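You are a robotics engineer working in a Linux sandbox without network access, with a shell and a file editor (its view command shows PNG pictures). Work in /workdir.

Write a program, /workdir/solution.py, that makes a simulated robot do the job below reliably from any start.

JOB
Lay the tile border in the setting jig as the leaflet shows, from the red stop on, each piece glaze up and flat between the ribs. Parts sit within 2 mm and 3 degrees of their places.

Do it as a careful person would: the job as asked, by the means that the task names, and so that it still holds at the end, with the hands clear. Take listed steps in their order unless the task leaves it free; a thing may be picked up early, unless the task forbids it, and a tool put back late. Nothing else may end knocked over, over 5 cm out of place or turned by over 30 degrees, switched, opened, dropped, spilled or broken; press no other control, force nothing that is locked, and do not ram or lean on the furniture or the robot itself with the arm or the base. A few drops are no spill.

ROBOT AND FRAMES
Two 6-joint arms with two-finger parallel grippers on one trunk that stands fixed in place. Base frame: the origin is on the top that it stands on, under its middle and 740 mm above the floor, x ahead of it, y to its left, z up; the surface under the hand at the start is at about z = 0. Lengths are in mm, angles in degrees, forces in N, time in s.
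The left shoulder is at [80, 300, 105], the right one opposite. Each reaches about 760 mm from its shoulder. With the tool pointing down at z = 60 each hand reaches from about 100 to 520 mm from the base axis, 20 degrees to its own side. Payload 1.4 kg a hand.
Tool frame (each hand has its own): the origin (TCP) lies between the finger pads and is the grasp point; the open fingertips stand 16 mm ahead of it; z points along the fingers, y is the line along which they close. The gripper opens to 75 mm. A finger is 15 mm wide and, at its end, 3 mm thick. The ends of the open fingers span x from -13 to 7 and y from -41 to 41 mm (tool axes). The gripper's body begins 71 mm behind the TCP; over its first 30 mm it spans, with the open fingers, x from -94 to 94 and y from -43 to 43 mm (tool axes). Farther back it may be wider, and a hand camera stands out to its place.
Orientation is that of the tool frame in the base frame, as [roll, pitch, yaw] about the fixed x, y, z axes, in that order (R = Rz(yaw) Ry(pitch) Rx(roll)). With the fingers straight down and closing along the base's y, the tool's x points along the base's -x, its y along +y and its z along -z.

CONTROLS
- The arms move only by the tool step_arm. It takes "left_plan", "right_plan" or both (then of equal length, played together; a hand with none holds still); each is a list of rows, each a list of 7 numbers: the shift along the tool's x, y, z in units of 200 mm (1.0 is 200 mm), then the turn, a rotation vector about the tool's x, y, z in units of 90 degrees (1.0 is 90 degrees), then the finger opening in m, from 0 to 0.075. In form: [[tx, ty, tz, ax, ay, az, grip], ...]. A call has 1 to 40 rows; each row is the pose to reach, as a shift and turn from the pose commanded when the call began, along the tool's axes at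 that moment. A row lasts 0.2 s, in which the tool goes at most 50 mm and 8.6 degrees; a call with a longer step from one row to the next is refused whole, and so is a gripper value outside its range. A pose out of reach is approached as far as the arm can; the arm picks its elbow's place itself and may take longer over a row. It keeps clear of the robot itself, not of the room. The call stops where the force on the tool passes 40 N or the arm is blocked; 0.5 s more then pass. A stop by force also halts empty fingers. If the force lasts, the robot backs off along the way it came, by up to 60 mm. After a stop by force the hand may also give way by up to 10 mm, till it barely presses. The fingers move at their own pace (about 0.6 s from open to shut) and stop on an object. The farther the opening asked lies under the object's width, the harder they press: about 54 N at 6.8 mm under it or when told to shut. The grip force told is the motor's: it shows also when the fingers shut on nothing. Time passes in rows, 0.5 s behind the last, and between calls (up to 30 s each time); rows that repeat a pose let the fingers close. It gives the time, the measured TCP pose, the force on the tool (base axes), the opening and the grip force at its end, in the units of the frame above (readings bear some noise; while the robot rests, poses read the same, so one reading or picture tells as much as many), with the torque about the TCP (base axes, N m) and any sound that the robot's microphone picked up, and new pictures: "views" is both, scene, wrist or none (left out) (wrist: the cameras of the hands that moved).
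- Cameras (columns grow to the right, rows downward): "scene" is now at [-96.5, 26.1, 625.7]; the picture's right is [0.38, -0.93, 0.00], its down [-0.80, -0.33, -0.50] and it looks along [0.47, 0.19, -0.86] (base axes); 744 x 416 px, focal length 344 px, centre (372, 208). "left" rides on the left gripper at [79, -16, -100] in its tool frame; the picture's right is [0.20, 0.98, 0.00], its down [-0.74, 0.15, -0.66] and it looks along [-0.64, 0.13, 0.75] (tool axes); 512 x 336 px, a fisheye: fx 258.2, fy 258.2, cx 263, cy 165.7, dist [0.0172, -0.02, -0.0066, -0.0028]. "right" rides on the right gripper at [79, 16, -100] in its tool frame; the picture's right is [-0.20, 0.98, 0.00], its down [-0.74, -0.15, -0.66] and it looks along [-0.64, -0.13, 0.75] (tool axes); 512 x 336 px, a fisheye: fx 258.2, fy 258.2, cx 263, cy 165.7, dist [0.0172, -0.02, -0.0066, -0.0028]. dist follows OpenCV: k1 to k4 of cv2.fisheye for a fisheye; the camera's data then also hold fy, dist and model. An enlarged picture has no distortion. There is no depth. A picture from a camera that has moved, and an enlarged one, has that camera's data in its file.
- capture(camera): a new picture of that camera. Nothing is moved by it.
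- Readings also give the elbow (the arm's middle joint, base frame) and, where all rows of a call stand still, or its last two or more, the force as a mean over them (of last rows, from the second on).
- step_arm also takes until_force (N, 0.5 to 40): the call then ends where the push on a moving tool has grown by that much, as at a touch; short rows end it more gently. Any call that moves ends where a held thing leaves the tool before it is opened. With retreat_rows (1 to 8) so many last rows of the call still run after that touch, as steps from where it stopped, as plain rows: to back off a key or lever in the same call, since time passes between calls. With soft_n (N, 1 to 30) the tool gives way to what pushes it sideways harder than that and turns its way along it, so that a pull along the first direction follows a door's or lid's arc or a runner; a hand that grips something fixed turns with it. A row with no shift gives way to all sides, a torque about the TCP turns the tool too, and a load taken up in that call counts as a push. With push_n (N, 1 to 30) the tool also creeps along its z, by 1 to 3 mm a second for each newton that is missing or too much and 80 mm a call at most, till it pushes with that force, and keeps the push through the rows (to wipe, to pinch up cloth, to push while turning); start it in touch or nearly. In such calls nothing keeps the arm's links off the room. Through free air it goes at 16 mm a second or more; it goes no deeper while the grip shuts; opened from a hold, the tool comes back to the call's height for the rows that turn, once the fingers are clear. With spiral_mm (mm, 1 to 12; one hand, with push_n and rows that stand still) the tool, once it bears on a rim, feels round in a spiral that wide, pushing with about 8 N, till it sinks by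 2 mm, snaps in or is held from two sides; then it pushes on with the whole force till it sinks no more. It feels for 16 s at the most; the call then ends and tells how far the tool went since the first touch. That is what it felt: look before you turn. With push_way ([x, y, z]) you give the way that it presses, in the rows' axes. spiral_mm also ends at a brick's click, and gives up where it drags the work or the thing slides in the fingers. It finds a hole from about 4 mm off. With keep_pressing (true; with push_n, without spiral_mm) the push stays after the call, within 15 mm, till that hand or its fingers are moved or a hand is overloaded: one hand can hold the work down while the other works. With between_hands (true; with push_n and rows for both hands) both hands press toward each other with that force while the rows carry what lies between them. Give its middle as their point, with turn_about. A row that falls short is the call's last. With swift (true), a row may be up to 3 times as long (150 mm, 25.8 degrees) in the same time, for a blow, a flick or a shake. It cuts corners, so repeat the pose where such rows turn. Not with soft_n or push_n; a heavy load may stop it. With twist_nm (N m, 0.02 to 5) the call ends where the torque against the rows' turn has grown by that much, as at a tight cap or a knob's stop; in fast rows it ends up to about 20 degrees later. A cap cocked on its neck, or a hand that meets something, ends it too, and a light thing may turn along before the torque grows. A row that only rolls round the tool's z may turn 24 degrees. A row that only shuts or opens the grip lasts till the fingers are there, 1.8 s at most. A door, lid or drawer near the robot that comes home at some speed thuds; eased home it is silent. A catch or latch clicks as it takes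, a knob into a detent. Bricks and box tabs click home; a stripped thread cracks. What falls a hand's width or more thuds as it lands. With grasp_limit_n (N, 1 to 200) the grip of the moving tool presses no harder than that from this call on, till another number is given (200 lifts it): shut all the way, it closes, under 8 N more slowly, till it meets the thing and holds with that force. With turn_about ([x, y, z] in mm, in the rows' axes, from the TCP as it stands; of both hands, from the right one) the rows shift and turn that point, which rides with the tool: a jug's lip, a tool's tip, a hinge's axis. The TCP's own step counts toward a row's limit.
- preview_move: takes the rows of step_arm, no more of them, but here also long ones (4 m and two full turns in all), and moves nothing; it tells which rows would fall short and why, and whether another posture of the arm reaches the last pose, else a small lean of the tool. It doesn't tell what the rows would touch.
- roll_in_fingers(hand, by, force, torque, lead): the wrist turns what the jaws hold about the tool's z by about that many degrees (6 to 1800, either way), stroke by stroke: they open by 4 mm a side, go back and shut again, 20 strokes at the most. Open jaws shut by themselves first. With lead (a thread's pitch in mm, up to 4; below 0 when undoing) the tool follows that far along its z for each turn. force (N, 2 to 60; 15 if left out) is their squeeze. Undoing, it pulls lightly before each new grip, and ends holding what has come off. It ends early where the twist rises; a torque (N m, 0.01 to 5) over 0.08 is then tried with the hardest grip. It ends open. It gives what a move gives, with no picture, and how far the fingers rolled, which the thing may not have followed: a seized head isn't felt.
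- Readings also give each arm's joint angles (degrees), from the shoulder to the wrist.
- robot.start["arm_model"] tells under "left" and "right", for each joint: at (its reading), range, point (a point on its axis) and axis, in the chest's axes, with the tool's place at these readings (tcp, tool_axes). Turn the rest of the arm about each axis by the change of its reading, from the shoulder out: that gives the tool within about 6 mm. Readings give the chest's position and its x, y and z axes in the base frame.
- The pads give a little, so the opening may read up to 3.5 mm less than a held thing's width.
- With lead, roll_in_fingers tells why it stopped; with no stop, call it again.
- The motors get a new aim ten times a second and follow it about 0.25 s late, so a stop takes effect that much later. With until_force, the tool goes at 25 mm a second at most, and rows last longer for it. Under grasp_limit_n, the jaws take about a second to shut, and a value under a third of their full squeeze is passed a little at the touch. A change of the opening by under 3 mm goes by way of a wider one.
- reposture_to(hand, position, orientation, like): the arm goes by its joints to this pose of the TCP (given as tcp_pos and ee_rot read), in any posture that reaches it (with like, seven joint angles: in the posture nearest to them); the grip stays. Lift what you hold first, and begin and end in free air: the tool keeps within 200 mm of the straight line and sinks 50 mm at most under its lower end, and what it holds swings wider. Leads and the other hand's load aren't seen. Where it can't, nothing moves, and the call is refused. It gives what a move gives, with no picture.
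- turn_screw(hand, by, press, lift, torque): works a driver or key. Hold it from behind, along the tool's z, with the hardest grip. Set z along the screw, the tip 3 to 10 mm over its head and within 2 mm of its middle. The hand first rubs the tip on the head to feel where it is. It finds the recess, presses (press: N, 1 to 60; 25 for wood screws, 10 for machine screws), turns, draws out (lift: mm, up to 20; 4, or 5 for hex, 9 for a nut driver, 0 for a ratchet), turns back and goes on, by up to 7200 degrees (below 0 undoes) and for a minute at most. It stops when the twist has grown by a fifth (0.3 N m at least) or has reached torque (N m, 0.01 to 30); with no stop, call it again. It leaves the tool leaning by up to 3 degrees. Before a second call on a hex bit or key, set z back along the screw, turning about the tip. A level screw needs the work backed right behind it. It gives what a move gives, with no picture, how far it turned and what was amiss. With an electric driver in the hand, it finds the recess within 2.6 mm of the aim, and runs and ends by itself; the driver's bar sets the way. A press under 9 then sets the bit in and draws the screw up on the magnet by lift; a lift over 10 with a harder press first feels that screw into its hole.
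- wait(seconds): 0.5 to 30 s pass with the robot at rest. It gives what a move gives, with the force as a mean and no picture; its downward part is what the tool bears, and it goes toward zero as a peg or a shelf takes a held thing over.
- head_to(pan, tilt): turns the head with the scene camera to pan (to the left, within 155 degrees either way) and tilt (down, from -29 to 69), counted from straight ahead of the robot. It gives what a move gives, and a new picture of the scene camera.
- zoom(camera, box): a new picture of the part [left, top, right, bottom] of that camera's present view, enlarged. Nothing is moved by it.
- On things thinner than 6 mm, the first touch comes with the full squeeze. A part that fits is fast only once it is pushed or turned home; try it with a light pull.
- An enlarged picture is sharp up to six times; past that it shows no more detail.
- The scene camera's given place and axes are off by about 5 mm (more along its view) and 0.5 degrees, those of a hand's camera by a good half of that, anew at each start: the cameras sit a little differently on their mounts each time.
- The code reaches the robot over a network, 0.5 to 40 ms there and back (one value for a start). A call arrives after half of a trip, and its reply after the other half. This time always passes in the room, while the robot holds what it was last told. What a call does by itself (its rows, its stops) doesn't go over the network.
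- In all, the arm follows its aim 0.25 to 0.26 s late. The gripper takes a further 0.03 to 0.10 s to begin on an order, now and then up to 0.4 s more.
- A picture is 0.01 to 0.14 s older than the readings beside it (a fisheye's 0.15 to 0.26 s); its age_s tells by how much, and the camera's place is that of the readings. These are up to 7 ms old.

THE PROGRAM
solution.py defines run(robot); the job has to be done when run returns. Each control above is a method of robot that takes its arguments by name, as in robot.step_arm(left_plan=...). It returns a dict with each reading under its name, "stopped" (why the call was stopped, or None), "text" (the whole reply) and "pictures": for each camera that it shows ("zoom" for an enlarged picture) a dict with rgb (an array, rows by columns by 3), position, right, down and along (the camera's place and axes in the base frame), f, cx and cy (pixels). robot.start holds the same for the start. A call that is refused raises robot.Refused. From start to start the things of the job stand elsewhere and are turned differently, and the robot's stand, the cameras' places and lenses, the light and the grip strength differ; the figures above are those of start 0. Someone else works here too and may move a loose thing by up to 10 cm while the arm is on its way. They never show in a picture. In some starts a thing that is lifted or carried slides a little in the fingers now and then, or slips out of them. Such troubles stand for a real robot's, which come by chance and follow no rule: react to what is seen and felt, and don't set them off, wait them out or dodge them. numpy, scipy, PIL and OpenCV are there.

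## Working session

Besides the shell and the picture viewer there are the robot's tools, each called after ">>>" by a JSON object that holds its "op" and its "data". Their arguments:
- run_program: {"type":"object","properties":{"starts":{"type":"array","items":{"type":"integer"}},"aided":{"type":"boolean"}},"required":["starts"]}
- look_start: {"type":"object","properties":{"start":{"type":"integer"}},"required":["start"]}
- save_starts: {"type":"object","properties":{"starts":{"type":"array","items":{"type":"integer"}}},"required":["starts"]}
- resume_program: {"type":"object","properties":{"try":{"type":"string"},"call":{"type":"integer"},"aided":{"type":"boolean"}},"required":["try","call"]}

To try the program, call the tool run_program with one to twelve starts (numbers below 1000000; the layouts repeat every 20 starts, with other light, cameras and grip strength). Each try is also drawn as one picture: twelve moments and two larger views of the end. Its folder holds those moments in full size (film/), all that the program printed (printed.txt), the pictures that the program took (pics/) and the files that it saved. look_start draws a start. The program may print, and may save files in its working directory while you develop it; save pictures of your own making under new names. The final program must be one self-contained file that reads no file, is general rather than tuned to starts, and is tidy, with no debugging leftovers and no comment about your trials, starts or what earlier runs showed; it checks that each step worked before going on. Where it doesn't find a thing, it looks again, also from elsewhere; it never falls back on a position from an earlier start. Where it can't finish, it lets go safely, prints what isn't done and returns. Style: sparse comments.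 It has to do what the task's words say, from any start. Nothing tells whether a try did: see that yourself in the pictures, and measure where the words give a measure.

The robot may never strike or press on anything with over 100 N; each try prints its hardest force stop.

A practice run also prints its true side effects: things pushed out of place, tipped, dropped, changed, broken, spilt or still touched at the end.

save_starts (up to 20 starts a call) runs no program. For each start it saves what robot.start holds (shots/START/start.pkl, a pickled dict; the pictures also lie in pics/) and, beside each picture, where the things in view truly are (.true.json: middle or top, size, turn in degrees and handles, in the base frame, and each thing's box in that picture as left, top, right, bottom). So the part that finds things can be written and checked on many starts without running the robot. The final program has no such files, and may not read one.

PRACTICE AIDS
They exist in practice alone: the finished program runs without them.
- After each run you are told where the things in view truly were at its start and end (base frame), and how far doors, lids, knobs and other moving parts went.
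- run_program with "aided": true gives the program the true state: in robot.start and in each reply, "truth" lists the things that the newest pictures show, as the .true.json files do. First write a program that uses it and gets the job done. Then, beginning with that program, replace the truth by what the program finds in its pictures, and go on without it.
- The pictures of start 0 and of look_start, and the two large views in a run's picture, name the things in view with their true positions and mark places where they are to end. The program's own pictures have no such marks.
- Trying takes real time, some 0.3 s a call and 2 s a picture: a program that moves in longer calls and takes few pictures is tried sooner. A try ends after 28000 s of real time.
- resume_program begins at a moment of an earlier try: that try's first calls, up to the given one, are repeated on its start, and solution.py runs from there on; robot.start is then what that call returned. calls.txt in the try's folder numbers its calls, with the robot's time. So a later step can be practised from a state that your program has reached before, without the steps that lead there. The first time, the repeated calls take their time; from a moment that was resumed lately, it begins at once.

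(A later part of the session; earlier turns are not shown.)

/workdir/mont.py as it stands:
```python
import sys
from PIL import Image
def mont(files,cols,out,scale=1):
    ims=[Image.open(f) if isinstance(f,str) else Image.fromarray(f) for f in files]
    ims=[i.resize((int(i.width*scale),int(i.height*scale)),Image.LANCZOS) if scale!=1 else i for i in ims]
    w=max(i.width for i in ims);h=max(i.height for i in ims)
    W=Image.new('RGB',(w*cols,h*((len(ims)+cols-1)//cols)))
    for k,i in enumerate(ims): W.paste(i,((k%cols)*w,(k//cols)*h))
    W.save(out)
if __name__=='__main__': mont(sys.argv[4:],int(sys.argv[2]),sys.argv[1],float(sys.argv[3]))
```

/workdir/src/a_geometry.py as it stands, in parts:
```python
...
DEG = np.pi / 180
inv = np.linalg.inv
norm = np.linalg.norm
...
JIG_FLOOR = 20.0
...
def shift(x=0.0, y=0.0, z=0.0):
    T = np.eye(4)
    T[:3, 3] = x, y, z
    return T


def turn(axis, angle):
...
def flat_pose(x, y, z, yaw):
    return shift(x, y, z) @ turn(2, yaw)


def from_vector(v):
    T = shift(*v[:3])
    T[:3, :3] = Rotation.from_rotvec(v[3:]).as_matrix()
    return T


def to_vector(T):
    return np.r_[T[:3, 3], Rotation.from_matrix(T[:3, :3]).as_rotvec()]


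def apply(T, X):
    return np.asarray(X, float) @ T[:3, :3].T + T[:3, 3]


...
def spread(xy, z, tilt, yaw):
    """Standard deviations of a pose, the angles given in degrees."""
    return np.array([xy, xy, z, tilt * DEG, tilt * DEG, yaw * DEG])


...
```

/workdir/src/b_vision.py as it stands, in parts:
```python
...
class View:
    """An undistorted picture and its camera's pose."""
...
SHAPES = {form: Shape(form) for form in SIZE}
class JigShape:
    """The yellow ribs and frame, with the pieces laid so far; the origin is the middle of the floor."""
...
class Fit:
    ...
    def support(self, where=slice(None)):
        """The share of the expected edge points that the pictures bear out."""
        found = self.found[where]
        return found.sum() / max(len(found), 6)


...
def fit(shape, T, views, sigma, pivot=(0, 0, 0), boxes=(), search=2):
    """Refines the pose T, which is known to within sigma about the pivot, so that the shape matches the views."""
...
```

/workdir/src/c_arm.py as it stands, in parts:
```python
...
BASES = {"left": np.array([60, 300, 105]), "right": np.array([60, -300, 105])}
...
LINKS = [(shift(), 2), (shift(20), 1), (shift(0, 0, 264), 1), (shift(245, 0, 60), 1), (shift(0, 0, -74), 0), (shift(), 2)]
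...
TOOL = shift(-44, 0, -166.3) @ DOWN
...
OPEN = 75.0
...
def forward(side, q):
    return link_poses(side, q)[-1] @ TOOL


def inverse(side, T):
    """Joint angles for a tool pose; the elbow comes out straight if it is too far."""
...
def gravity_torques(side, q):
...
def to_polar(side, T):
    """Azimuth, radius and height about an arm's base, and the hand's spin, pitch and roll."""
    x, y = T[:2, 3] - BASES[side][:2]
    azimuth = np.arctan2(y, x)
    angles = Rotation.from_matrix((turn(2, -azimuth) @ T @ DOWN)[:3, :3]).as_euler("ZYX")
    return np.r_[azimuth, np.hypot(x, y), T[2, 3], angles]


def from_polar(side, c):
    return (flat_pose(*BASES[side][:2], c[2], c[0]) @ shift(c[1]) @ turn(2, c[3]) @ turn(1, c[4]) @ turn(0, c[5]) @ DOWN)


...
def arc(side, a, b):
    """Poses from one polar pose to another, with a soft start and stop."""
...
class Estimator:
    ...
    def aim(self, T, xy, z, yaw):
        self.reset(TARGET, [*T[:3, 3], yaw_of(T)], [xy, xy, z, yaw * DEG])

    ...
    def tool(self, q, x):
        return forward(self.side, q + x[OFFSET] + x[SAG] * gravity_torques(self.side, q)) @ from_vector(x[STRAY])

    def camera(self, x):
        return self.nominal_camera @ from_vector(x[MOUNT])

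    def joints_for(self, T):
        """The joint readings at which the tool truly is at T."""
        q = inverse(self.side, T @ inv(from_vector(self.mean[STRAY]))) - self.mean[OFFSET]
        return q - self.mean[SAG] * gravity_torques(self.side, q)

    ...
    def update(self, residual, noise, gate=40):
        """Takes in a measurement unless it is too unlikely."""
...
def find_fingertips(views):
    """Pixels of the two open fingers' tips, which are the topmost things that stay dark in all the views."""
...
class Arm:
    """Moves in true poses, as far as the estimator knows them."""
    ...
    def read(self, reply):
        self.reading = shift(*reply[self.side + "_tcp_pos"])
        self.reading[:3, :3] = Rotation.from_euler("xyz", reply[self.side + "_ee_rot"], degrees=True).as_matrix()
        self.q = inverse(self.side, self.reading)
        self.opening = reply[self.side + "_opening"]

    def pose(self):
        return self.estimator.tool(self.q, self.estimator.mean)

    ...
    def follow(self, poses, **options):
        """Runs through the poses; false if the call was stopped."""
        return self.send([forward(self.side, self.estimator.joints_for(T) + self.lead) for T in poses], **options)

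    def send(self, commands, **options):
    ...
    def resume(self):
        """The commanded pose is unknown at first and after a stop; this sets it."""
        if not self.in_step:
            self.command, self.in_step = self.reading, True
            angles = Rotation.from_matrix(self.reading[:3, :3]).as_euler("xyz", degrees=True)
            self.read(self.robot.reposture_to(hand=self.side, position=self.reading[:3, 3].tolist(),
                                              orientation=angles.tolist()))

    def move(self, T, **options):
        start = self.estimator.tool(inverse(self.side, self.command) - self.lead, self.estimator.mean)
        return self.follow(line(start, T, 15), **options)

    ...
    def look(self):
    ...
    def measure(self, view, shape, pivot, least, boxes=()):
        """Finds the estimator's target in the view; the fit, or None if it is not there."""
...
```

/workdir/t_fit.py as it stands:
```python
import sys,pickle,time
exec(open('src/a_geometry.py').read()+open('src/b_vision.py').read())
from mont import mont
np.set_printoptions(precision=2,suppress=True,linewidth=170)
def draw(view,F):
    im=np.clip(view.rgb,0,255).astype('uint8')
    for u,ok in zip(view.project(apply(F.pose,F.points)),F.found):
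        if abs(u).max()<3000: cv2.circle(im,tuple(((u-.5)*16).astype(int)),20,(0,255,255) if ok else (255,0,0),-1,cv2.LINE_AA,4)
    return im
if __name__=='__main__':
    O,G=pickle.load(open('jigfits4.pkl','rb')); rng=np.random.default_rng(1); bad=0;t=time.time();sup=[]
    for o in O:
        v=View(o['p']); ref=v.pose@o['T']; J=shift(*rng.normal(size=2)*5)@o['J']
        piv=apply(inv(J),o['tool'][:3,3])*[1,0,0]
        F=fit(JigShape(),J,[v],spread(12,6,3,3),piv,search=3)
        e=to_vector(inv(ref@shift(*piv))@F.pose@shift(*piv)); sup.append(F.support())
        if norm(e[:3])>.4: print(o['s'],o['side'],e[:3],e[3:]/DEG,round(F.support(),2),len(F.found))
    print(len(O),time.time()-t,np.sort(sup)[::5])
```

```bash
cd /workdir; cat > /tmp/c.py <<'EOF'
import pickle,numpy as np,glob
np.set_printoptions(precision=2,suppress=True,linewidth=200,floatmode='fixed',sign=' ')
L=pickle.load(open(sorted(glob.glob('runs/*_start4/exp.pkl'))[-1],'rb'))
q0=L[0][1];j0=L[0][4]
for t,c,r,rc,j,e in L: print('%-6s'%t,c-q0,rc-q0,'%.2f'%abs(r-rc).max(),' '.join('%4.1f'%x for x in (j-j0)[[0,1,3,4,5,6]]),e[:3])
EOF
python /tmp/c.py
```

```text
hold   [ 0.00  0.00  0.00  0.00  0.00  0.00] [ 0.10  0.29 -0.30  0.17 -0.14  0.20] 0.19  0.0  0.0  0.0  0.0  0.0  0.0 [-0.41  0.33 -0.70]
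centre [ 0.10  0.29 -0.30  0.17 -0.14  0.20] [ 0.10  0.29 -0.30  0.17 -0.14  0.19] 0.19  0.0  0.0  0.0  0.0  0.0  0.0 [-0.34  0.02 -0.66]
j1     [ 0.10  0.44 -0.30  0.17 -0.14  0.20] [ 0.16  0.32 -0.27  0.02 -0.15  0.09] 0.19  0.0  0.0  0.0 -0.2  0.0 -0.1 [-0.43  0.63 -0.71]
j1     [ 0.10  0.59 -0.30  0.17 -0.14  0.20] [ 0.04  0.30  0.09 -0.27 -0.17  0.21] 0.19  0.1  0.0  0.3 -0.4  0.0  0.0 [-0.38 -0.03 -0.62]
j1     [ 0.10  0.74 -0.30  0.17 -0.14  0.20] [-0.06  0.66 -0.10 -0.11  0.05  0.30] 0.27  0.2  0.4  0.1 -0.3  0.2  0.1 [-0.38 -0.06 -0.61]
j1     [ 0.10  0.89 -0.30  0.17 -0.14  0.20] [-0.02  0.66 -0.07 -0.23  0.06  0.29] 0.27  0.1  0.4  0.1 -0.4  0.2  0.1 [-0.39  0.09 -0.67]
j1     [ 0.10 -0.11 -0.30  0.17 -0.14  0.20] [ 0.02  0.53 -0.21 -0.28  0.04  0.34] 0.22  0.1  0.2  0.0 -0.4  0.2  0.1 [-0.42  0.57 -0.73]
j1     [ 0.10  0.89 -0.30  0.17 -0.14  0.20] [-0.07  1.01 -0.18 -0.18 -0.02  0.41] 0.23  0.1  0.7  0.1 -0.4  0.1  0.2 [-0.39  0.09 -0.68]
j1     [ 0.10  0.59 -0.30  0.17 -0.14  0.20] [-0.02  0.99 -0.31  0.03 -0.05  0.38] 0.22  0.2  0.7 -0.1 -0.1  0.1  0.2 [-0.42 -0.48 -0.69]
j1     [ 0.10  0.29 -0.30  0.17 -0.14  0.20] [ 0.02  0.58 -0.09 -0.17 -0.05  0.33] 0.18  0.1  0.3  0.1 -0.3  0.1  0.1 [-0.39  0.02 -0.68]
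centre [ 0.02  0.58 -0.09 -0.17 -0.05  0.33] [-0.04  0.60  0.18 -0.58 -0.06  0.32] 0.13  0.2  0.3  0.4 -0.8  0.1  0.2 [-0.33 -0.32 -0.53]
j2     [ 0.02  0.58  0.06 -0.17 -0.05  0.33] [-0.16  0.79  0.01 -0.25  0.16  0.48] 0.22  0.3  0.5  0.3 -0.4  0.3  0.3 [-0.37 -0.16 -0.58]
j2     [ 0.02  0.58  0.21 -0.17 -0.05  0.33] [-0.14  0.79  0.01 -0.25  0.14  0.48] 0.22  0.2  0.5  0.3 -0.4  0.3  0.3 [-0.35 -0.06 -0.56]
j2     [ 0.02  0.58  0.36 -0.17 -0.05  0.33] [-0.06  0.62  0.62 -0.42  0.13  0.43] 0.18  0.2  0.4  0.9 -0.6  0.3  0.2 [-0.35 -0.13 -0.59]
j2     [ 0.02  0.58  0.51 -0.17 -0.05  0.33] [ 0.01  0.60  0.63 -0.47  0.14  0.37] 0.14  0.1  0.3  0.9 -0.7  0.3  0.2 [-0.33  0.11 -0.68]
j2     [ 0.02  0.58 -0.49 -0.17 -0.05  0.33] [-0.05  0.77 -0.67  0.11  0.15  0.36] 0.16  0.2  0.5 -0.5  0.0  0.3  0.2 [-0.00  0.97 -0.19]
j2     [ 0.02  0.58  0.51 -0.17 -0.05  0.33] [-0.00  0.61  0.45 -0.30  0.13  0.46] 0.15  0.1  0.4  0.6 -0.4  0.3  0.3 [-0.45  0.08 -0.81]
j2     [ 0.02  0.58  0.21 -0.17 -0.05  0.33] [ 0.07  0.75  0.31 -0.28  0.15  0.39] 0.18  0.1  0.5  0.4 -0.4  0.3  0.2 [-0.45  0.11 -0.90]
j2     [ 0.02  0.58 -0.09 -0.17 -0.05  0.33] [ 0.04  0.75  0.12 -0.61  0.15  0.28] 0.18  0.1  0.5  0.3 -0.8  0.3  0.1 [-0.36  0.20 -0.73]
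centre [ 0.04  0.75  0.12 -0.61  0.15  0.28] [ 0.07  0.75  0.16 -0.77  0.15  0.25] 0.20  0.0  0.5  0.4 -0.9  0.3  0.1 [-0.41  0.35 -0.84]
j3     [ 0.04  0.75  0.12 -0.46  0.15  0.28] [ 0.10  0.74  0.14 -0.68  0.15  0.23] 0.14  0.0  0.5  0.4 -0.9  0.3  0.1 [-0.36  0.26 -0.77]
j3     [ 0.04  0.75  0.12 -0.31  0.15  0.28] [-0.12  0.74  0.27 -0.44  0.38  0.42] 0.14  0.2  0.5  0.5 -0.6  0.5  0.2 [-0.39 -0.01 -0.65]
j3     [ 0.04  0.75  0.12 -0.16  0.15  0.28] [-0.14  0.74  0.27 -0.45  0.39  0.43] 0.13  0.2  0.5  0.5 -0.6  0.5  0.2 [-0.39 -0.04 -0.65]
j3     [ 0.04  0.75  0.12 -0.01  0.15  0.28] [-0.14  0.74  0.27 -0.45  0.39  0.43] 0.13  0.2  0.5  0.5 -0.6  0.5  0.2 [-0.38 -0.04 -0.63]
j3     [ 0.04  0.75  0.12 -1.01  0.15  0.28] [-0.12  0.72  0.38 -1.26  0.37  0.50] 0.17  0.2  0.5  0.6 -1.5  0.5  0.3 [-0.35  1.03 -0.82]
j3     [ 0.04  0.75  0.12 -0.01  0.15  0.28] [-0.03  0.83  0.36 -0.66  0.37  0.42] 0.18  0.2  0.5  0.7 -0.9  0.5  0.2 [-0.27  0.25 -0.63]
j3     [ 0.04  0.75  0.12 -0.31  0.15  0.28] [-0.07  0.81  0.26 -0.55  0.36  0.36] 0.25  0.2  0.5  0.5 -0.7  0.5  0.2 [-0.32 -0.20 -0.55]
j3     [ 0.04  0.75  0.12 -0.61  0.15  0.28] [-0.09  0.94  0.10 -0.57  0.37  0.33] 0.19  0.2  0.7  0.3 -0.7  0.5  0.2 [-0.43  0.22 -0.69]
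centre [-0.09  0.94  0.10 -0.57  0.37  0.33] [-0.09  0.94  0.10 -0.57  0.37  0.33] 0.18  0.2  0.7  0.3 -0.7  0.5  0.2 [-0.42  0.19 -0.71]
j0     [ 0.06  0.94  0.10 -0.57  0.37  0.33] [-0.02  0.93  0.09 -0.55  0.37  0.30] 0.15  0.1  0.7  0.3 -0.7  0.5  0.1 [-0.38  0.07 -0.77]
j0     [ 0.21  0.94  0.10 -0.57  0.37  0.33] [ 0.02  0.92  0.10 -0.56  0.37  0.27] 0.15  0.1  0.7  0.3 -0.7  0.5  0.1 [-0.41  0.23 -0.77]
j0     [ 0.36  0.94  0.10 -0.57  0.37  0.33] [ 0.16  0.92  0.09 -0.76  0.37  0.48] 0.18  0.0  0.7  0.3 -1.0  0.5  0.3 [-0.38  0.16 -0.80]
j0     [ 0.51  0.94  0.10 -0.57  0.37  0.33] [ 0.37  0.99  0.11 -0.76  0.38  0.39] 0.19 -0.2  0.7  0.3 -0.9  0.5  0.2 [-0.37  0.13 -0.73]
j0     [-0.49  0.94  0.10 -0.57  0.37  0.33] [-0.42  1.04  0.23 -0.87  0.36  0.40] 0.15  0.5  0.7  0.5 -1.1  0.5  0.2 [-0.33 -0.03 -0.45]
j0     [ 0.51  0.94  0.10 -0.57  0.37  0.33] [ 0.44  1.04  0.23 -0.88  0.37  0.22] 0.26 -0.3  0.7  0.5 -1.1  0.5  0.0 [-0.28  0.35 -0.63]
j0     [ 0.21  0.94  0.10 -0.57  0.37  0.33] [ 0.41  1.01  0.28 -0.77  0.37  0.21] 0.26 -0.3  0.7  0.5 -0.9  0.5  0.0 [-0.37  0.32 -0.75]
j0     [-0.09  0.94  0.10 -0.57  0.37  0.33] [ 0.13  1.07  0.21 -0.61  0.38  0.05] 0.14  0.0  0.8  0.4 -0.8  0.5 -0.1 [-0.36 -0.13 -0.55]
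centre [ 0.13  1.07  0.21 -0.61  0.38  0.05] [ 0.25  1.07  0.24 -0.70  0.38 -0.11] 0.16 -0.1  0.8  0.5 -0.9  0.5 -0.3 [-0.36  0.01 -0.73]
```

```bash
cd /workdir; cat > exp10.py <<'EOF'
import pickle
def run(robot):
    np.set_printoptions(precision=2,suppress=True,linewidth=170)
    side='left'; a=Arm(robot,side); a.resume(); L=[]
    rng=np.random.default_rng(0); E={}; N=[]
    for k in range(56):
        c=np.array([rng.uniform(-.7,0),rng.uniform(200,390),60,rng.uniform(-1.5,1.5),0,0]); T=from_polar(side,c); mode='ABCD'[k%4]
        if k%4==0: c0=c
        c=c0; T=from_polar(side,c); qg=a.estimator.joints_for(T)
        H=shift(0,0,6)@T
        if mode=='B': H=a.estimator.tool(qg-np.eye(6)[1]*6/(c[1]-20),a.estimator.mean)
        a.lead*=0; a.follow(arc(side,to_polar(side,a.pose()),to_polar(side,shift(0,0,20)@H)))
        for it in range(10):
            a.send([forward(side,a.estimator.joints_for(H)+a.lead)]*2); e=to_vector(inv(a.pose())@H)
            if norm(e[:2])<.4+.04*it and abs(e[2])<1: break
            a.lead=a.lead+0.7*(a.estimator.joints_for(H)-a.q)
        N.append(it+1); h=to_polar(side,a.pose())-to_polar(side,H)
        dq=qg-a.estimator.joints_for(H)
        if mode=='C': a.lead=np.where(abs(dq)>.15*DEG,np.sign(dq)*np.array([.1,.3,.15,.1,.2,.15])*DEG,a.lead)
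        if mode=='D': a.lead=a.lead*0
        a.move(T,until_force=20)
        e=to_polar(side,a.pose())-c; E.setdefault(mode,[]).append([e[0]*c[1],e[1],e[2],e[3]/DEG]); L.append((mode,c,dq,a.lead,a.q-qg,h))
    for m,v in E.items(): print(m,np.mean(v,0),np.std(v,0),np.abs(v).max(0))
    print(N); pickle.dump(L,open('exp.pkl','wb'))
EOF
(cat src/a_geometry.py src/b_vision.py src/c_arm.py; cat exp10.py) > solution.py
cat > /tmp/c.py <<'EOF'
exec(open('t_fit.py').read().split("if __name__")[0]); exec(open('src/c_arm.py').read())
ims=[]
for s in (3,4):
    tr,P,FI=pickle.load(open(f'runs/011_start{s}/exp.pkl','rb'))
    rec={}
    for side,op,rgb,f,c,mount,blocked in FI:
        v=View(dict(rgb=rgb,f=f,cx=c[0],cy=c[1]),np.eye(4)); v.mount=mount; OPEN=op
        tips=find_fingertips([v]); print(s,side,op,f,c,[(t[1],t[1]-(apply(inv(mount),t[0])[:2]/apply(inv(mount),t[0])[2]*f+c)) for t in tips])
        im=rgb.copy(); im[cv2.morphologyEx(blocked,cv2.MORPH_GRADIENT,np.ones((2,2)))>0]=(0,255,0)
        for t in tips: cv2.circle(im,tuple(t[1].astype(int)),2,(255,0,0),-1)
        if s==3: ims.append(im)
mont(ims,3,'v/a.png')
EOF
python /tmp/c.py
```

```text
3 left 75.3 398.2 [255.8 342.2] [(array([141.37, 268.75]), array([-1.92, -1.45])), (array([363.12, 307.75]), array([-2.27, -1.09]))]
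3 left 49.8 398.2 [255.8 342.2] [(array([179.18, 275.25]), array([-2.71, -1.67])), (array([329.88, 301.75]), array([-1.48, -1.17]))]
3 left 25.1 398.2 [255.8 342.2] [(array([216.07, 282.  ]), array([-2.3 , -1.26])), (array([295.94, 295.25]), array([-1.67, -1.8 ]))]
3 right 74.9 398.2 [255.8 342.2] [(array([138.07, 301.  ]), array([-11.03,  -4.81])), (array([359.7, 261. ]), array([-11.07,  -6.1 ]))]
3 right 50.0 398.2 [255.8 342.2] [(array([171.24, 295.  ]), array([-11.17,  -5.  ])), (array([321.96, 267.75]), array([-10.97,  -5.96]))]
3 right 25.1 398.2 [255.8 342.2] [(array([205.26, 289.  ]), array([-11.26,  -5.04])), (array([285.07, 274.25]), array([-10.94,  -5.91]))]
4 left 74.8 398.2 [255.8 342.2] [(array([151.02, 265.75]), array([ 5.25, -5.95])), (array([369.23, 305.  ]), array([ 3.47, -4.88]))]
4 left 49.8 398.2 [255.8 342.2] [(array([188.14, 272.5 ]), array([ 4.65, -5.75])), (array([336.64, 299.5 ]), array([ 4.14, -4.61]))]
4 left 25.0 398.2 [255.8 342.2] [(array([224.39, 279.  ]), array([ 4.39, -5.59])), (array([303.09, 293.25]), array([ 4.38, -5.  ]))]
4 right 74.7 398.2 [255.8 342.2] [(array([148.46, 298.25]), array([ -3.94, -11.34])), (array([366.62, 260.  ]), array([ -5.19, -11.49]))]
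4 right 50.1 398.2 [255.8 342.2] [(array([181.11, 292.5 ]), array([ -3.99, -11.41])), (array([329.34, 266.5 ]), array([ -5.42, -11.43]))]
4 right 25.2 398.2 [255.8 342.2] [(array([214.53, 286.75]), array([ -4.44, -11.28])), (array([293.13, 273.  ]), array([ -5.01, -11.28]))]
```

>>> {"op": "run_program", "data": {"starts": [4], "aided": true}}

```text
start 4: the program ran to its end; ended at 440 s after 365 calls; force stops 0; side effects: none; picture: runs/014_start4/film.png
truly, at the start (base frame, mm): setting jig middle [320.0, 210.0, 16.0], turned -90.0 degrees; blue narrow tile middle [210.0, 495.0, 10.0], turned -78.0 degrees; white square tile middle [289.0, 608.0, 10.0], turned -85.0 degrees; orange narrow tile middle [404.0, -51.0, 10.0], turned -87.0 degrees; green square tile middle [195.0, 593.0, 10.0], turned -76.0 degrees; orange narrow tile middle [398.0, 524.0, 10.0], turned -83.0 degrees; white square tile middle [209.0, -77.0, 10.0], turned 110.0 degrees; blue narrow tile middle [334.0, -52.0, 10.0], turned -85.0 degrees; green square tile middle [304.0, 514.0, 10.0], turned -82.0 degrees; black pencil liner middle [306.0, -130.0, 15.0], turned 1.0 degrees; black pencil liner middle [307.0, -184.0, 15.0], turned 1.0 degrees; tile border leaflet middle [606.0, 227.0, 133.0], turned -85.0 degrees; grey trim tray middle [305.0, -118.0, 7.0], turned -89.0 degrees; red t-shirt middle [620.0, -181.0, 34.0]; white narrow tile middle [270.0, -59.0, 10.0], turned 1.0 degrees; grey tile tray middle [296.0, 563.0, 7.0], turned -81.0 degrees
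truly, at the end (base frame, mm): setting jig middle [320.0, 210.0, 16.0], turned -90.0 degrees; blue narrow tile middle [210.0, 495.0, 10.0], turned -78.0 degrees; white square tile middle [289.0, 608.0, 10.0], turned -85.0 degrees; orange narrow tile middle [404.0, -51.0, 10.0], turned -87.0 degrees; green square tile middle [195.0, 593.0, 10.0], turned -76.0 degrees; orange narrow tile middle [398.0, 524.0, 10.0], turned -83.0 degrees; white square tile middle [209.0, -77.0, 10.0], turned 110.0 degrees; blue narrow tile middle [334.0, -52.0, 10.0], turned -85.0 degrees; green square tile middle [304.0, 514.0, 10.0], turned -82.0 degrees; black pencil liner middle [306.0, -130.0, 15.0], turned 1.0 degrees; black pencil liner middle [307.0, -184.0, 15.0], turned 1.0 degrees; grey trim tray middle [305.0, -118.0, 7.0], turned -89.0 degrees; red t-shirt middle [620.0, -181.0, 34.0]; grey tile tray middle [296.0, 563.0, 7.0], turned -81.0 degrees; white narrow tile middle [270.0, -59.0, 10.0], turned 1.0 degrees; tile border leaflet middle [606.0, 227.0, 133.0], turned -85.0 degrees
A [-0.11  0.61  0.97 -0.02] [0.38 0.81 1.07 0.1 ] [0.73 2.   2.84 0.23]
B [ 0.24 -0.12  0.89  0.01] [0.53 0.47 1.4  0.22] [0.97 1.15 3.77 0.52]
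C [-0.1  -1.03 -0.74  0.04] [0.46 0.55 0.76 0.13] [1.05 2.   2.24 0.34]
D [ 0.3  -0.18  1.18  0.02] [0.42 0.85 0.59 0.15] [1.03 1.67 2.44 0.36]
[2, 5, 2, 10, 3, 5, 2, 2, 3, 7, 5, 6, 4, 2, 6, 4, 2, 3, 2, 3, 10, 6, 7, 4, 2, 2, 2, 5, 8, 5, 5, 7, 6, 6, 5, 7, 4, 5, 5, 2, 5, 4, 2, 5, 4, 6, 2, 3, 7, 7, 3, 6, 3, 2, 5, 2]
```

View /workdir/v/a.png

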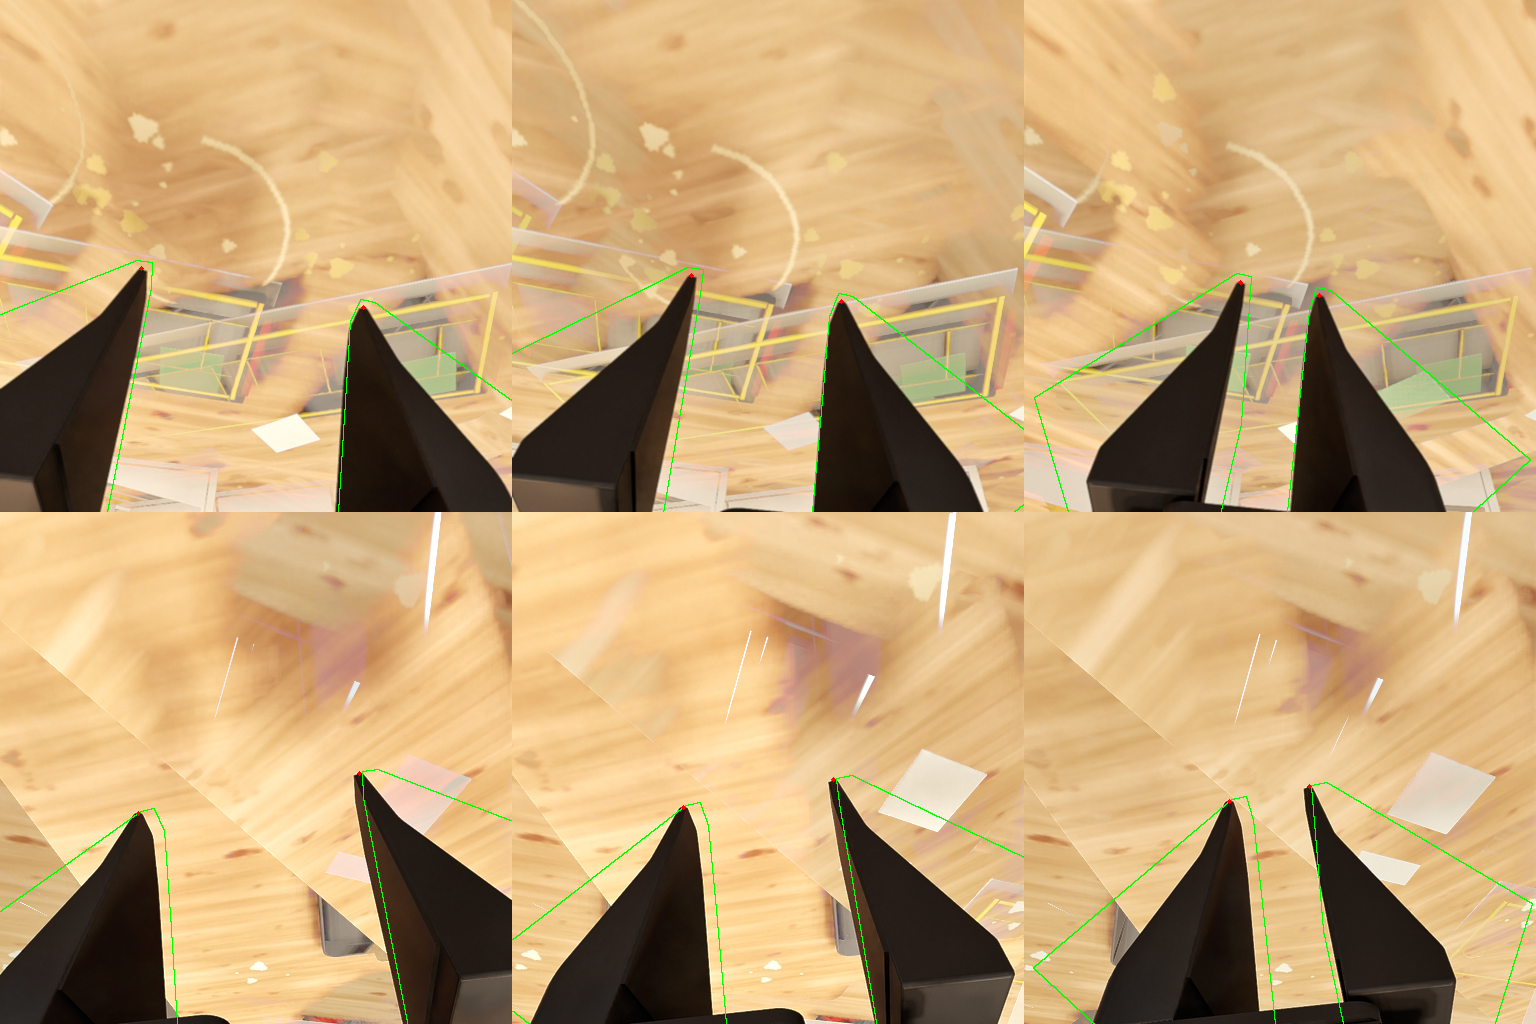

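```bash
cd /workdir; cat > /tmp/c.py <<'EOF'
exec(open('t_fit.py').read().split("if __name__")[0]); exec(open('src/c_arm.py').read())
L=pickle.load(open('runs/014_start4/exp.pkl','rb'))
for m in 'ABCD':
    S=[l for l in L if l[0]==m]
    print(m,'dq',np.mean([l[2] for l in S],0)/DEG,'cmd-q',np.mean([l[3]-l[4] for l in S],0)/DEG,np.std([l[3]-l[4] for l in S],0)/DEG,'err sd',np.std([l[4] for l in S],0)/DEG)
print(np.array([np.r_[l[1][1],l[2][1:4]/DEG,(l[3]-l[4])[1:4]/DEG] for l in L if l[0] in 'C'])[np.argsort([l[1][1] for l in L if l[0] in 'C'])])
def things(tr):
    return [(n,'liner' if 'liner' in n else 'narrow' if 'narrow' in n else 'square',flat_pose(*t['centre'][:2],t['foot_top_z'][0],t['yaw']*DEG)) for t in tr if (n:=t['name']).endswith('tile')]
class R:
    def zoom(s,**k): return s.r
for s in (0,1,10,13,6):
    L=pickle.load(open(f'runs/007_start{s}/exp.pkl','rb')); tr=L[0]['r']['truth']
    jig=[t for t in tr if 'jig' in t['name']][0]; J=flat_pose(*jig['centre'][:2],JIG_FLOOR,jig['yaw']*DEG)
    for side in BASES:
        r=R(); r.start=L[0]['r']; a=Arm(r,side); V=[]; a.estimator.aim(J,1,6,.5); n=0
        E=[e for e in L[1:] if e['side']==side and 'zoom' in e['r'].get('pictures',{}) and e['tag']!='fingers']
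        for e in E:
            if e['tag']=='jig':
                r.r=e['r']; v=a.look(); V.append(v); n+=bool(a.measure(v,JigShape(),apply(inv(J),e['T'][:3,3])*[1,0,0],.7))
        if n<4: continue
        zj=a.estimator.mean[26]; Z=[]
        for e in E:
            if e['tag']=='piece':
                nme,form,T=min(things(tr),key=lambda t:norm(t[2][:2,3]-e['cmd'][:2,3]))
                if norm(T[:2,3]-e['cmd'][:2,3])>5: continue
                x,P=a.estimator.mean.copy(),a.estimator.covariance.copy()
                a.estimator.aim(T,5,10,2); r.r=e['r']; v=a.look(); V.append(v)
                if a.measure(v,SHAPES[form],(0,0,12),.8): Z.append(np.r_[a.estimator.mean[24:27]-T[:3,3]])
                a.estimator.mean,a.estimator.covariance=x,P
        tips=find_fingertips(V); C=a.estimator.camera(a.estimator.mean); out=[]
        for ap,px in tips:
            d=C[:3,:3]@np.r_[(px-V[0].centre)/V[0].f,1]; out.append((C[:3,3]+d*(15.7-C[2,3])/d[2])[:2])
        print(s,side,n,'jig z %.1f'%zj,'piece err',np.mean(Z,0),np.std(Z,0),'-> floor %.1f'%(zj-np.mean(Z,0)[2]),'mount',a.estimator.mean[12:15],'apex',np.ravel(out))
EOF
python /tmp/c.py
```

```text
A dq [ 0.    0.26  1.08 -1.34  0.    0.  ] cmd-q [ 0.02 -0.01  0.25 -0.14  0.    0.02] [0.08 0.18 0.25 0.19 0.1  0.1 ] err sd [0.08 0.18 0.25 0.19 0.1  0.1 ]
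B dq [ 0.    1.25 -0.   -0.01 -0.   -0.  ] cmd-q [-0.06  0.3  -0.19  0.16  0.03  0.  ] [0.11 0.3  0.18 0.17 0.11 0.24] err sd [0.11 0.3  0.18 0.17 0.11 0.24]
C dq [ 0.    0.26  1.08 -1.34  0.    0.  ] cmd-q [ 0.02 -0.04 -0.15 -0.05 -0.01 -0.04] [0.1  0.13 0.19 0.21 0.1  0.14] err sd [0.1  0.13 0.19 0.21 0.1  0.14]
D dq [ 0.    0.26  1.08 -1.34  0.    0.  ] cmd-q [-0.03  0.08  0.17 -0.26 -0.05 -0.04] [0.09 0.15 0.15 0.19 0.07 0.16] err sd [0.09 0.15 0.15 0.19 0.07 0.16]
[[206.38   0.35   1.09  -1.44  -0.24   0.01  -0.17]
 [224.1    0.35   1.08  -1.43   0.18  -0.33  -0.09]
 [237.72   0.35   1.07  -1.42  -0.09  -0.16  -0.07]
 [251.26   0.35   1.06  -1.41   0.04  -0.31   0.35]
 [272.9    0.34   1.05  -1.39   0.13  -0.66   0.39]
 [281.76   0.33   1.04  -1.37   0.04   0.02  -0.24]
 [306.49   0.28   1.03  -1.31  -0.13  -0.02  -0.21]
 [339.08   0.22   1.06  -1.28  -0.13  -0.03  -0.03]
 [339.55   0.23   1.06  -1.28  -0.15  -0.33  -0.06]
 [358.2    0.2    1.08  -1.28   0.03  -0.1   -0.15]
 [369.     0.21   1.07  -1.28   0.    -0.08   0.13]
 [372.89   0.21   1.07  -1.28  -0.25   0.1   -0.36]
 [381.37   0.1    1.21  -1.31   0.09  -0.01  -0.18]
 [384.8    0.17   1.12  -1.28  -0.06  -0.17   0.05]]
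0 left 12 jig z 18.6 piece err [ 3.77 -2.5  -2.44] [2.22 1.01 1.92] -> floor 21.1 mount [ 1.14  0.12 -6.62] apex [  4.83 -39.39   5.02  39.18]
0 right 4 jig z 15.2 piece err [-1.35  0.37 -6.38] [1.35 2.49 2.17] -> floor 21.6 mount [-2.29  0.29  5.7 ] apex [  8.5  -39.04   8.55  38.65]
1 left 12 jig z 22.8 piece err [ 5.13 -1.78 -0.05] [2.56 1.89 0.84] -> floor 22.8 mount [-1.14  0.33 -3.34] apex [  5.91 -39.4    6.19  38.67]
1 right 4 jig z 24.3 piece err [ 1.63  0.82 -3.8 ] [0.17 0.65 0.59] -> floor 28.1 mount [-0.7  -2.5  -8.61] apex [  6.22 -36.89   6.46  40.11]
10 left 12 jig z 20.6 piece err [-2.81  0.46 -0.5 ] [0.81 0.92 2.05] -> floor 21.1 mount [-2.15 -0.71 -6.24] apex [  6.83 -39.2    6.93  38.67]
6 right 12 jig z 20.0 piece err [-4.08 -0.22  0.1 ] [1.03 4.76 3.08] -> floor 19.9 mount [-0.8   0.21 -2.17] apex [  8.47 -36.83   8.49  40.54]
```

```bash
cd /workdir; cat > kfit3.py <<'EOF'
exec(open('t_fit.py').read().split("if __name__")[0]); exec(open('src/c_arm.py').read())
from scipy.optimize import least_squares
import os
def things(tr):
    return [(n,'narrow' if 'narrow' in n else 'square',flat_pose(*t['centre'][:2],t['foot_top_z'][0],t['yaw']*DEG)) for t in tr if (n:=t['name']).endswith('tile')]
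if not os.path.exists('obs.pkl'):
    OB={}
    for s in (0,1,10,13,6):
        L=pickle.load(open(f'runs/007_start{s}/exp.pkl','rb')); tr=L[0]['r']['truth']
        jig=[t for t in tr if 'jig' in t['name']][0]; J=flat_pose(*jig['centre'][:2],JIG_FLOOR,jig['yaw']*DEG)
        for e in L[1:]:
            if 'zoom' not in e['r'].get('pictures',{}) or e['tag']=='fingers': continue
            v=View(e['r']['pictures']['zoom']); side=e['side']; cam=inv(e['T'])@v.pose
            if e['tag']=='jig': sh,T,piv,n=JigShape(),J,apply(inv(J),e['T'][:3,3])*[1,0,0],'jig'
            else:
                n,form,T=min(things(tr),key=lambda t:norm(t[2][:2,3]-e['cmd'][:2,3])); sh,piv=SHAPES[form],(0,0,12)
                if norm(T[:2,3]-e['cmd'][:2,3])>5: continue
            F=fit(sh,T,[v],spread(12,6,3,3),piv,search=3)
            if F.support()>.8 and norm(to_vector(inv(T@shift(*piv))@F.pose@shift(*piv))[:3])<28:
                OB.setdefault((s,side),[]).append(dict(n=n,q=inverse(side,e['T']),cam=cam,T=T,seen=inv(v.pose)@F.pose,P=shift(*piv),info=F.information,view=v))
    for S in OB.values():
        V=[o.pop('view') for o in S]
        for v,o in zip(V,S): v.mount=o['cam']
        S[0]['tips']=(find_fingertips(V),V[0].f,V[0].centre)
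    pickle.dump(OB,open('obs.pkl','wb'))
OB=pickle.load(open('obs.pkl','rb'))
def solve(key,terms,verbose=False):
    S=OB[key]; side=key[1]
    sig=dict(off=np.ones(6)*3*DEG,sag=np.array([1e-4,.2,.2,1,1,1e-4])*DEG,mount=spread(3,4,.4,.4),floor=np.array([3.]),jig=np.array([.3,.3,.3*DEG]))
    sig.update({k:v for k,v in dict(scale=np.ones(6)*.02,base=spread(3,3,1,1e-3),sin=np.ones(12)*1*DEG,links=np.ones(18)*2,lrot=np.ones(18)*.5*DEG).items() if k in terms})
    names=list(sig); cut=np.cumsum([len(sig[k]) for k in names])[:-1]; allsig=np.concatenate([sig[k] for k in names])
    for o in S:
        o['tau']=gravity_torques(side,o['q'])
        o['W']=inv(np.linalg.cholesky(inv(o['info']/4+np.eye(6)*1e-4)+np.diag((spread(.4,.4,.15,.15) if o['n']=='jig' else spread(.5,.5,.3,.4))**2)))
    def res(z):
        p=dict(zip(names,np.split(z*allsig,cut))); R=[]
        for o in S:
            q=o['q']+p['off']+p['sag']*o['tau']
            if 'scale' in p: q=q+p['scale']*(o['q']-[0,.4,0,-.5,0,0])
            if 'sin' in p: q=q+p['sin'][:6]*np.sin(o['q'])+p['sin'][6:]*np.cos(o['q'])
            T=shift(*BASES[side])
            if 'base' in p: T=T@from_vector(p['base'])
            for k,((off,ax),a) in enumerate(zip(LINKS,q)):
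                T=T@off
                if 'links' in p: T=T@shift(*p['links'][3*k:3*k+3])
                if 'lrot' in p: T=T@from_vector(np.r_[0,0,0,p['lrot'][3*k:3*k+3]])
                T=T@turn(ax,a)
            W=o['T']@(flat_pose(*p['jig'][:2],p['floor'][0],p['jig'][2]) if o['n']=='jig' else np.eye(4))
            R.append(to_vector(inv(W@o['P'])@T@TOOL@o['cam']@from_vector(p['mount'])@o['seen']@o['P']))
        return p,np.array(R)
    r=least_squares(lambda z:np.r_[np.concatenate([o['W']@x for o,x in zip(S,res(z)[1])]),z],np.zeros(len(allsig)),loss='soft_l1',max_nfev=15)
    p,R=res(r.x); R[:,3:]/=DEG; j=np.array([o['n']=='jig' for o in S])
    tips,f,c=S[0]['tips']; C=S[0]['cam']@from_vector(p['mount']); ap=[]
    for _,px in tips:
        d=C[:3,:3]@np.r_[(px-c)/f,1]; ap.append((C[:3,3]+d*(15.7-C[2,3])/d[2])[:2])
    print(key,terms,j.sum(),(~j).sum(),'cost %.0f'%(2*r.cost),'jig',np.sqrt((R[j]**2).mean(0))[:3],'piece',np.sqrt((R[~j]**2).mean(0))[:3],'floor',p['floor'],'apex',np.ravel(ap))
    if verbose: print({k:(v/DEG if k in('off','sag','sin') else v*100 if k=='scale' else v*[1,1,1,57,57,57] if k in('base','mount') else v) for k,v in p.items()})
    return p,R
if __name__=='__main__':
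    for key in ((0,'left'),(1,'left'),(10,'left'),(6,'right')):
        for terms in ([],['scale'],['base'],['links'],['lrot'],['scale','base']): solve(key,terms,terms==['scale','base'])
EOF
time python kfit3.py
```

```text
(0, 'left') [] 11 9 cost 258 jig [0.45 0.37 0.57] piece [2.53 3.55 2.33] floor [0.19] apex [  4.82 -39.04   5.05  39.45]
(0, 'left') ['scale'] 11 9 cost 116 jig [0.46 0.37 0.4 ] piece [1.42 0.75 2.4 ] floor [0.26] apex [  5.35 -39.27   5.5   39.2 ]
(0, 'left') ['base'] 11 9 cost 77 jig [0.42 0.41 0.2 ] piece [1.1  0.52 1.82] floor [2.3] apex [  5.26 -39.51   5.4   39.37]
(0, 'left') ['links'] 11 9 cost 88 jig [0.41 0.42 0.31] piece [0.99 0.59 2.27] floor [-0.37] apex [  4.99 -39.53   5.16  39.35]
(0, 'left') ['lrot'] 11 9 cost 221 jig [0.46 0.38 0.72] piece [1.85 1.79 3.62] floor [-3.28] apex [  4.86 -38.96   5.17  39.45]
(0, 'left') ['scale', 'base'] 11 9 cost 72 jig [0.43 0.39 0.22] piece [1.02 0.6  1.85] floor [1.63] apex [  5.78 -39.37   5.9   38.88]
{'off': array([-0.24,  0.12,  0.42, -1.55,  0.83,  1.31]), 'sag': array([ 0.  ,  0.03, -0.  ,  0.7 , -0.11,  0.  ]), 'mount': array([ 0.92, -0.7 , -6.71,  0.01,  0.05, -0.03]), 'floor': array([1.63]), 'jig': array([-0.18, -0.13,  0.  ]), 'scale': array([ 0.12, -0.25, -0.5 , -0.63, -1.06, -0.13]), 'base': array([-5.78,  0.62, -0.07, -0.06, -0.92, -0.  ])}
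(1, 'left') [] 11 8 cost 181 jig [0.33 0.51 0.36] piece [2.46 2.14 1.04] floor [2.87] apex [  7.06 -39.87   7.2   38.11]
(1, 'left') ['scale'] 11 8 cost 144 jig [0.38 0.47 0.34] piece [1.67 1.74 1.12] floor [2.22] apex [  7.87 -39.56   8.02  37.66]
(1, 'left') ['base'] 11 8 cost 76 jig [0.28 0.62 0.27] piece [0.78 0.54 0.68] floor [2.12] apex [  7.12 -39.6    7.27  38.45]
(1, 'left') ['links'] 11 8 cost 82 jig [0.28 0.62 0.28] piece [0.81 0.49 0.87] floor [2.18] apex [  7.23 -39.54   7.38  38.32]
(1, 'left') ['lrot'] 11 8 cost 166 jig [0.32 0.54 0.42] piece [1.95 1.87 1.46] floor [2.04] apex [  7.53 -39.72   7.68  37.86]
(1, 'left') ['scale', 'base'] 11 8 cost 73 jig [0.29 0.58 0.25] piece [0.81 0.46 0.78] floor [1.79] apex [  7.66 -39.49   7.8   37.9 ]
{'off': array([ 0.25,  0.1 ,  0.46, -0.93, -0.14, -2.38]), 'sag': array([-0.  , -0.01, -0.08,  0.72, -0.21, -0.  ]), 'mount': array([-1.29, -0.69, -2.49,  0.2 , -0.05,  0.06]), 'floor': array([1.79]), 'jig': array([0.06, 0.32, 0.01]), 'scale': array([ 0.19,  0.16, -0.55, -1.  , -1.01, -0.1 ]), 'base': array([-4.59, -2.99,  0.94,  0.09, -0.41,  0.  ])}
(10, 'left') [] 10 7 cost 133 jig [0.86 0.29 0.82] piece [1.44 1.39 1.96] floor [0.77] apex [  5.67 -40.49   5.67  38.39]
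(10, 'left') ['scale'] 10 7 cost 89 jig [0.58 0.27 0.88] piece [0.82 0.66 1.92] floor [0.8] apex [  6.26 -39.93   6.4   37.69]
(10, 'left') ['base'] 10 7 cost 53 jig [0.51 0.21 0.37] piece [0.64 0.36 0.85] floor [2.2] apex [  5.41 -40.04   5.61  38.59]
(10, 'left') ['links'] 10 7 cost 75 jig [0.61 0.18 0.81] piece [0.48 0.39 1.86] floor [0.74] apex [  5.09 -40.18   5.22  38.66]
(10, 'left') ['lrot'] 10 7 cost 59 jig [0.55 0.24 0.38] piece [0.55 0.41 0.75] floor [2.82] apex [  6.11 -40.03   6.31  38.01]
(10, 'left') ['scale', 'base'] 10 7 cost 49 jig [0.51 0.19 0.37] piece [0.57 0.47 0.83] floor [1.72] apex [  6.29 -39.69   6.51  37.85]
{'off': array([-0.16,  0.27,  0.27, -0.22,  0.28,  2.11]), 'sag': array([0.  , 0.02, 0.07, 0.48, 0.39, 0.  ]), 'mount': array([-1.83, -0.85, -5.96,  0.24, -0.2 , -0.12]), 'floor': array([1.72]), 'jig': array([ 0.  ,  0.45, -0.  ]), 'scale': array([-0.27, -0.01, -0.57, -1.39, -1.18, -0.04]), 'base': array([ 0.05,  0.76, -0.64,  0.11, -1.13, -0.  ])}
(6, 'right') [] 10 6 cost 280 jig [0.46 0.71 0.36] piece [4.97 4.53 4.07] floor [-0.06] apex [  8.07 -40.88   8.72  37.26]
(6, 'right') ['scale'] 10 6 cost 137 jig [0.5  0.59 0.57] piece [1.35 1.77 3.44] floor [0.34] apex [  8.5  -39.39   8.9   37.31]
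(6, 'right') ['base'] 10 6 cost 56 jig [0.23 0.57 0.22] piece [1.72 0.36 2.13] floor [1.49] apex [  6.95 -40.87   7.31  37.8 ]
(6, 'right') ['links'] 10 6 cost 73 jig [0.22 0.6  0.27] piece [1.81 0.29 3.15] floor [0.04] apex [  7.45 -40.57   7.7   37.47]
(6, 'right') ['lrot'] 10 6 cost 123 jig [0.34 0.64 0.52] piece [1.91 1.35 2.14] floor [6.14] apex [  6.86 -41.24   7.36  38.  ]
(6, 'right') ['scale', 'base'] 10 6 cost 55 jig [0.24 0.57 0.22] piece [1.68 0.39 2.1 ] floor [1.29] apex [  6.78 -40.79   7.16  37.85]
{'off': array([-0.36,  0.32,  0.72,  0.84,  0.79,  1.84]), 'sag': array([0.  , 0.01, 0.03, 0.68, 0.75, 0.  ]), 'mount': array([-0.64,  0.73, -2.82, -0.05, -0.24, -0.21]), 'floor': array([1.29]), 'jig': array([ 0.  , -0.18,  0.  ]), 'scale': array([ 0.08,  0.07, -0.31,  0.01, -0.68,  0.04]), 'base': array([ 7.81, -1.14, -0.46, -0.12, -1.  , -0.  ])}
real	3m0.442s
user	3m53.363s
sys	0m1.624s
```

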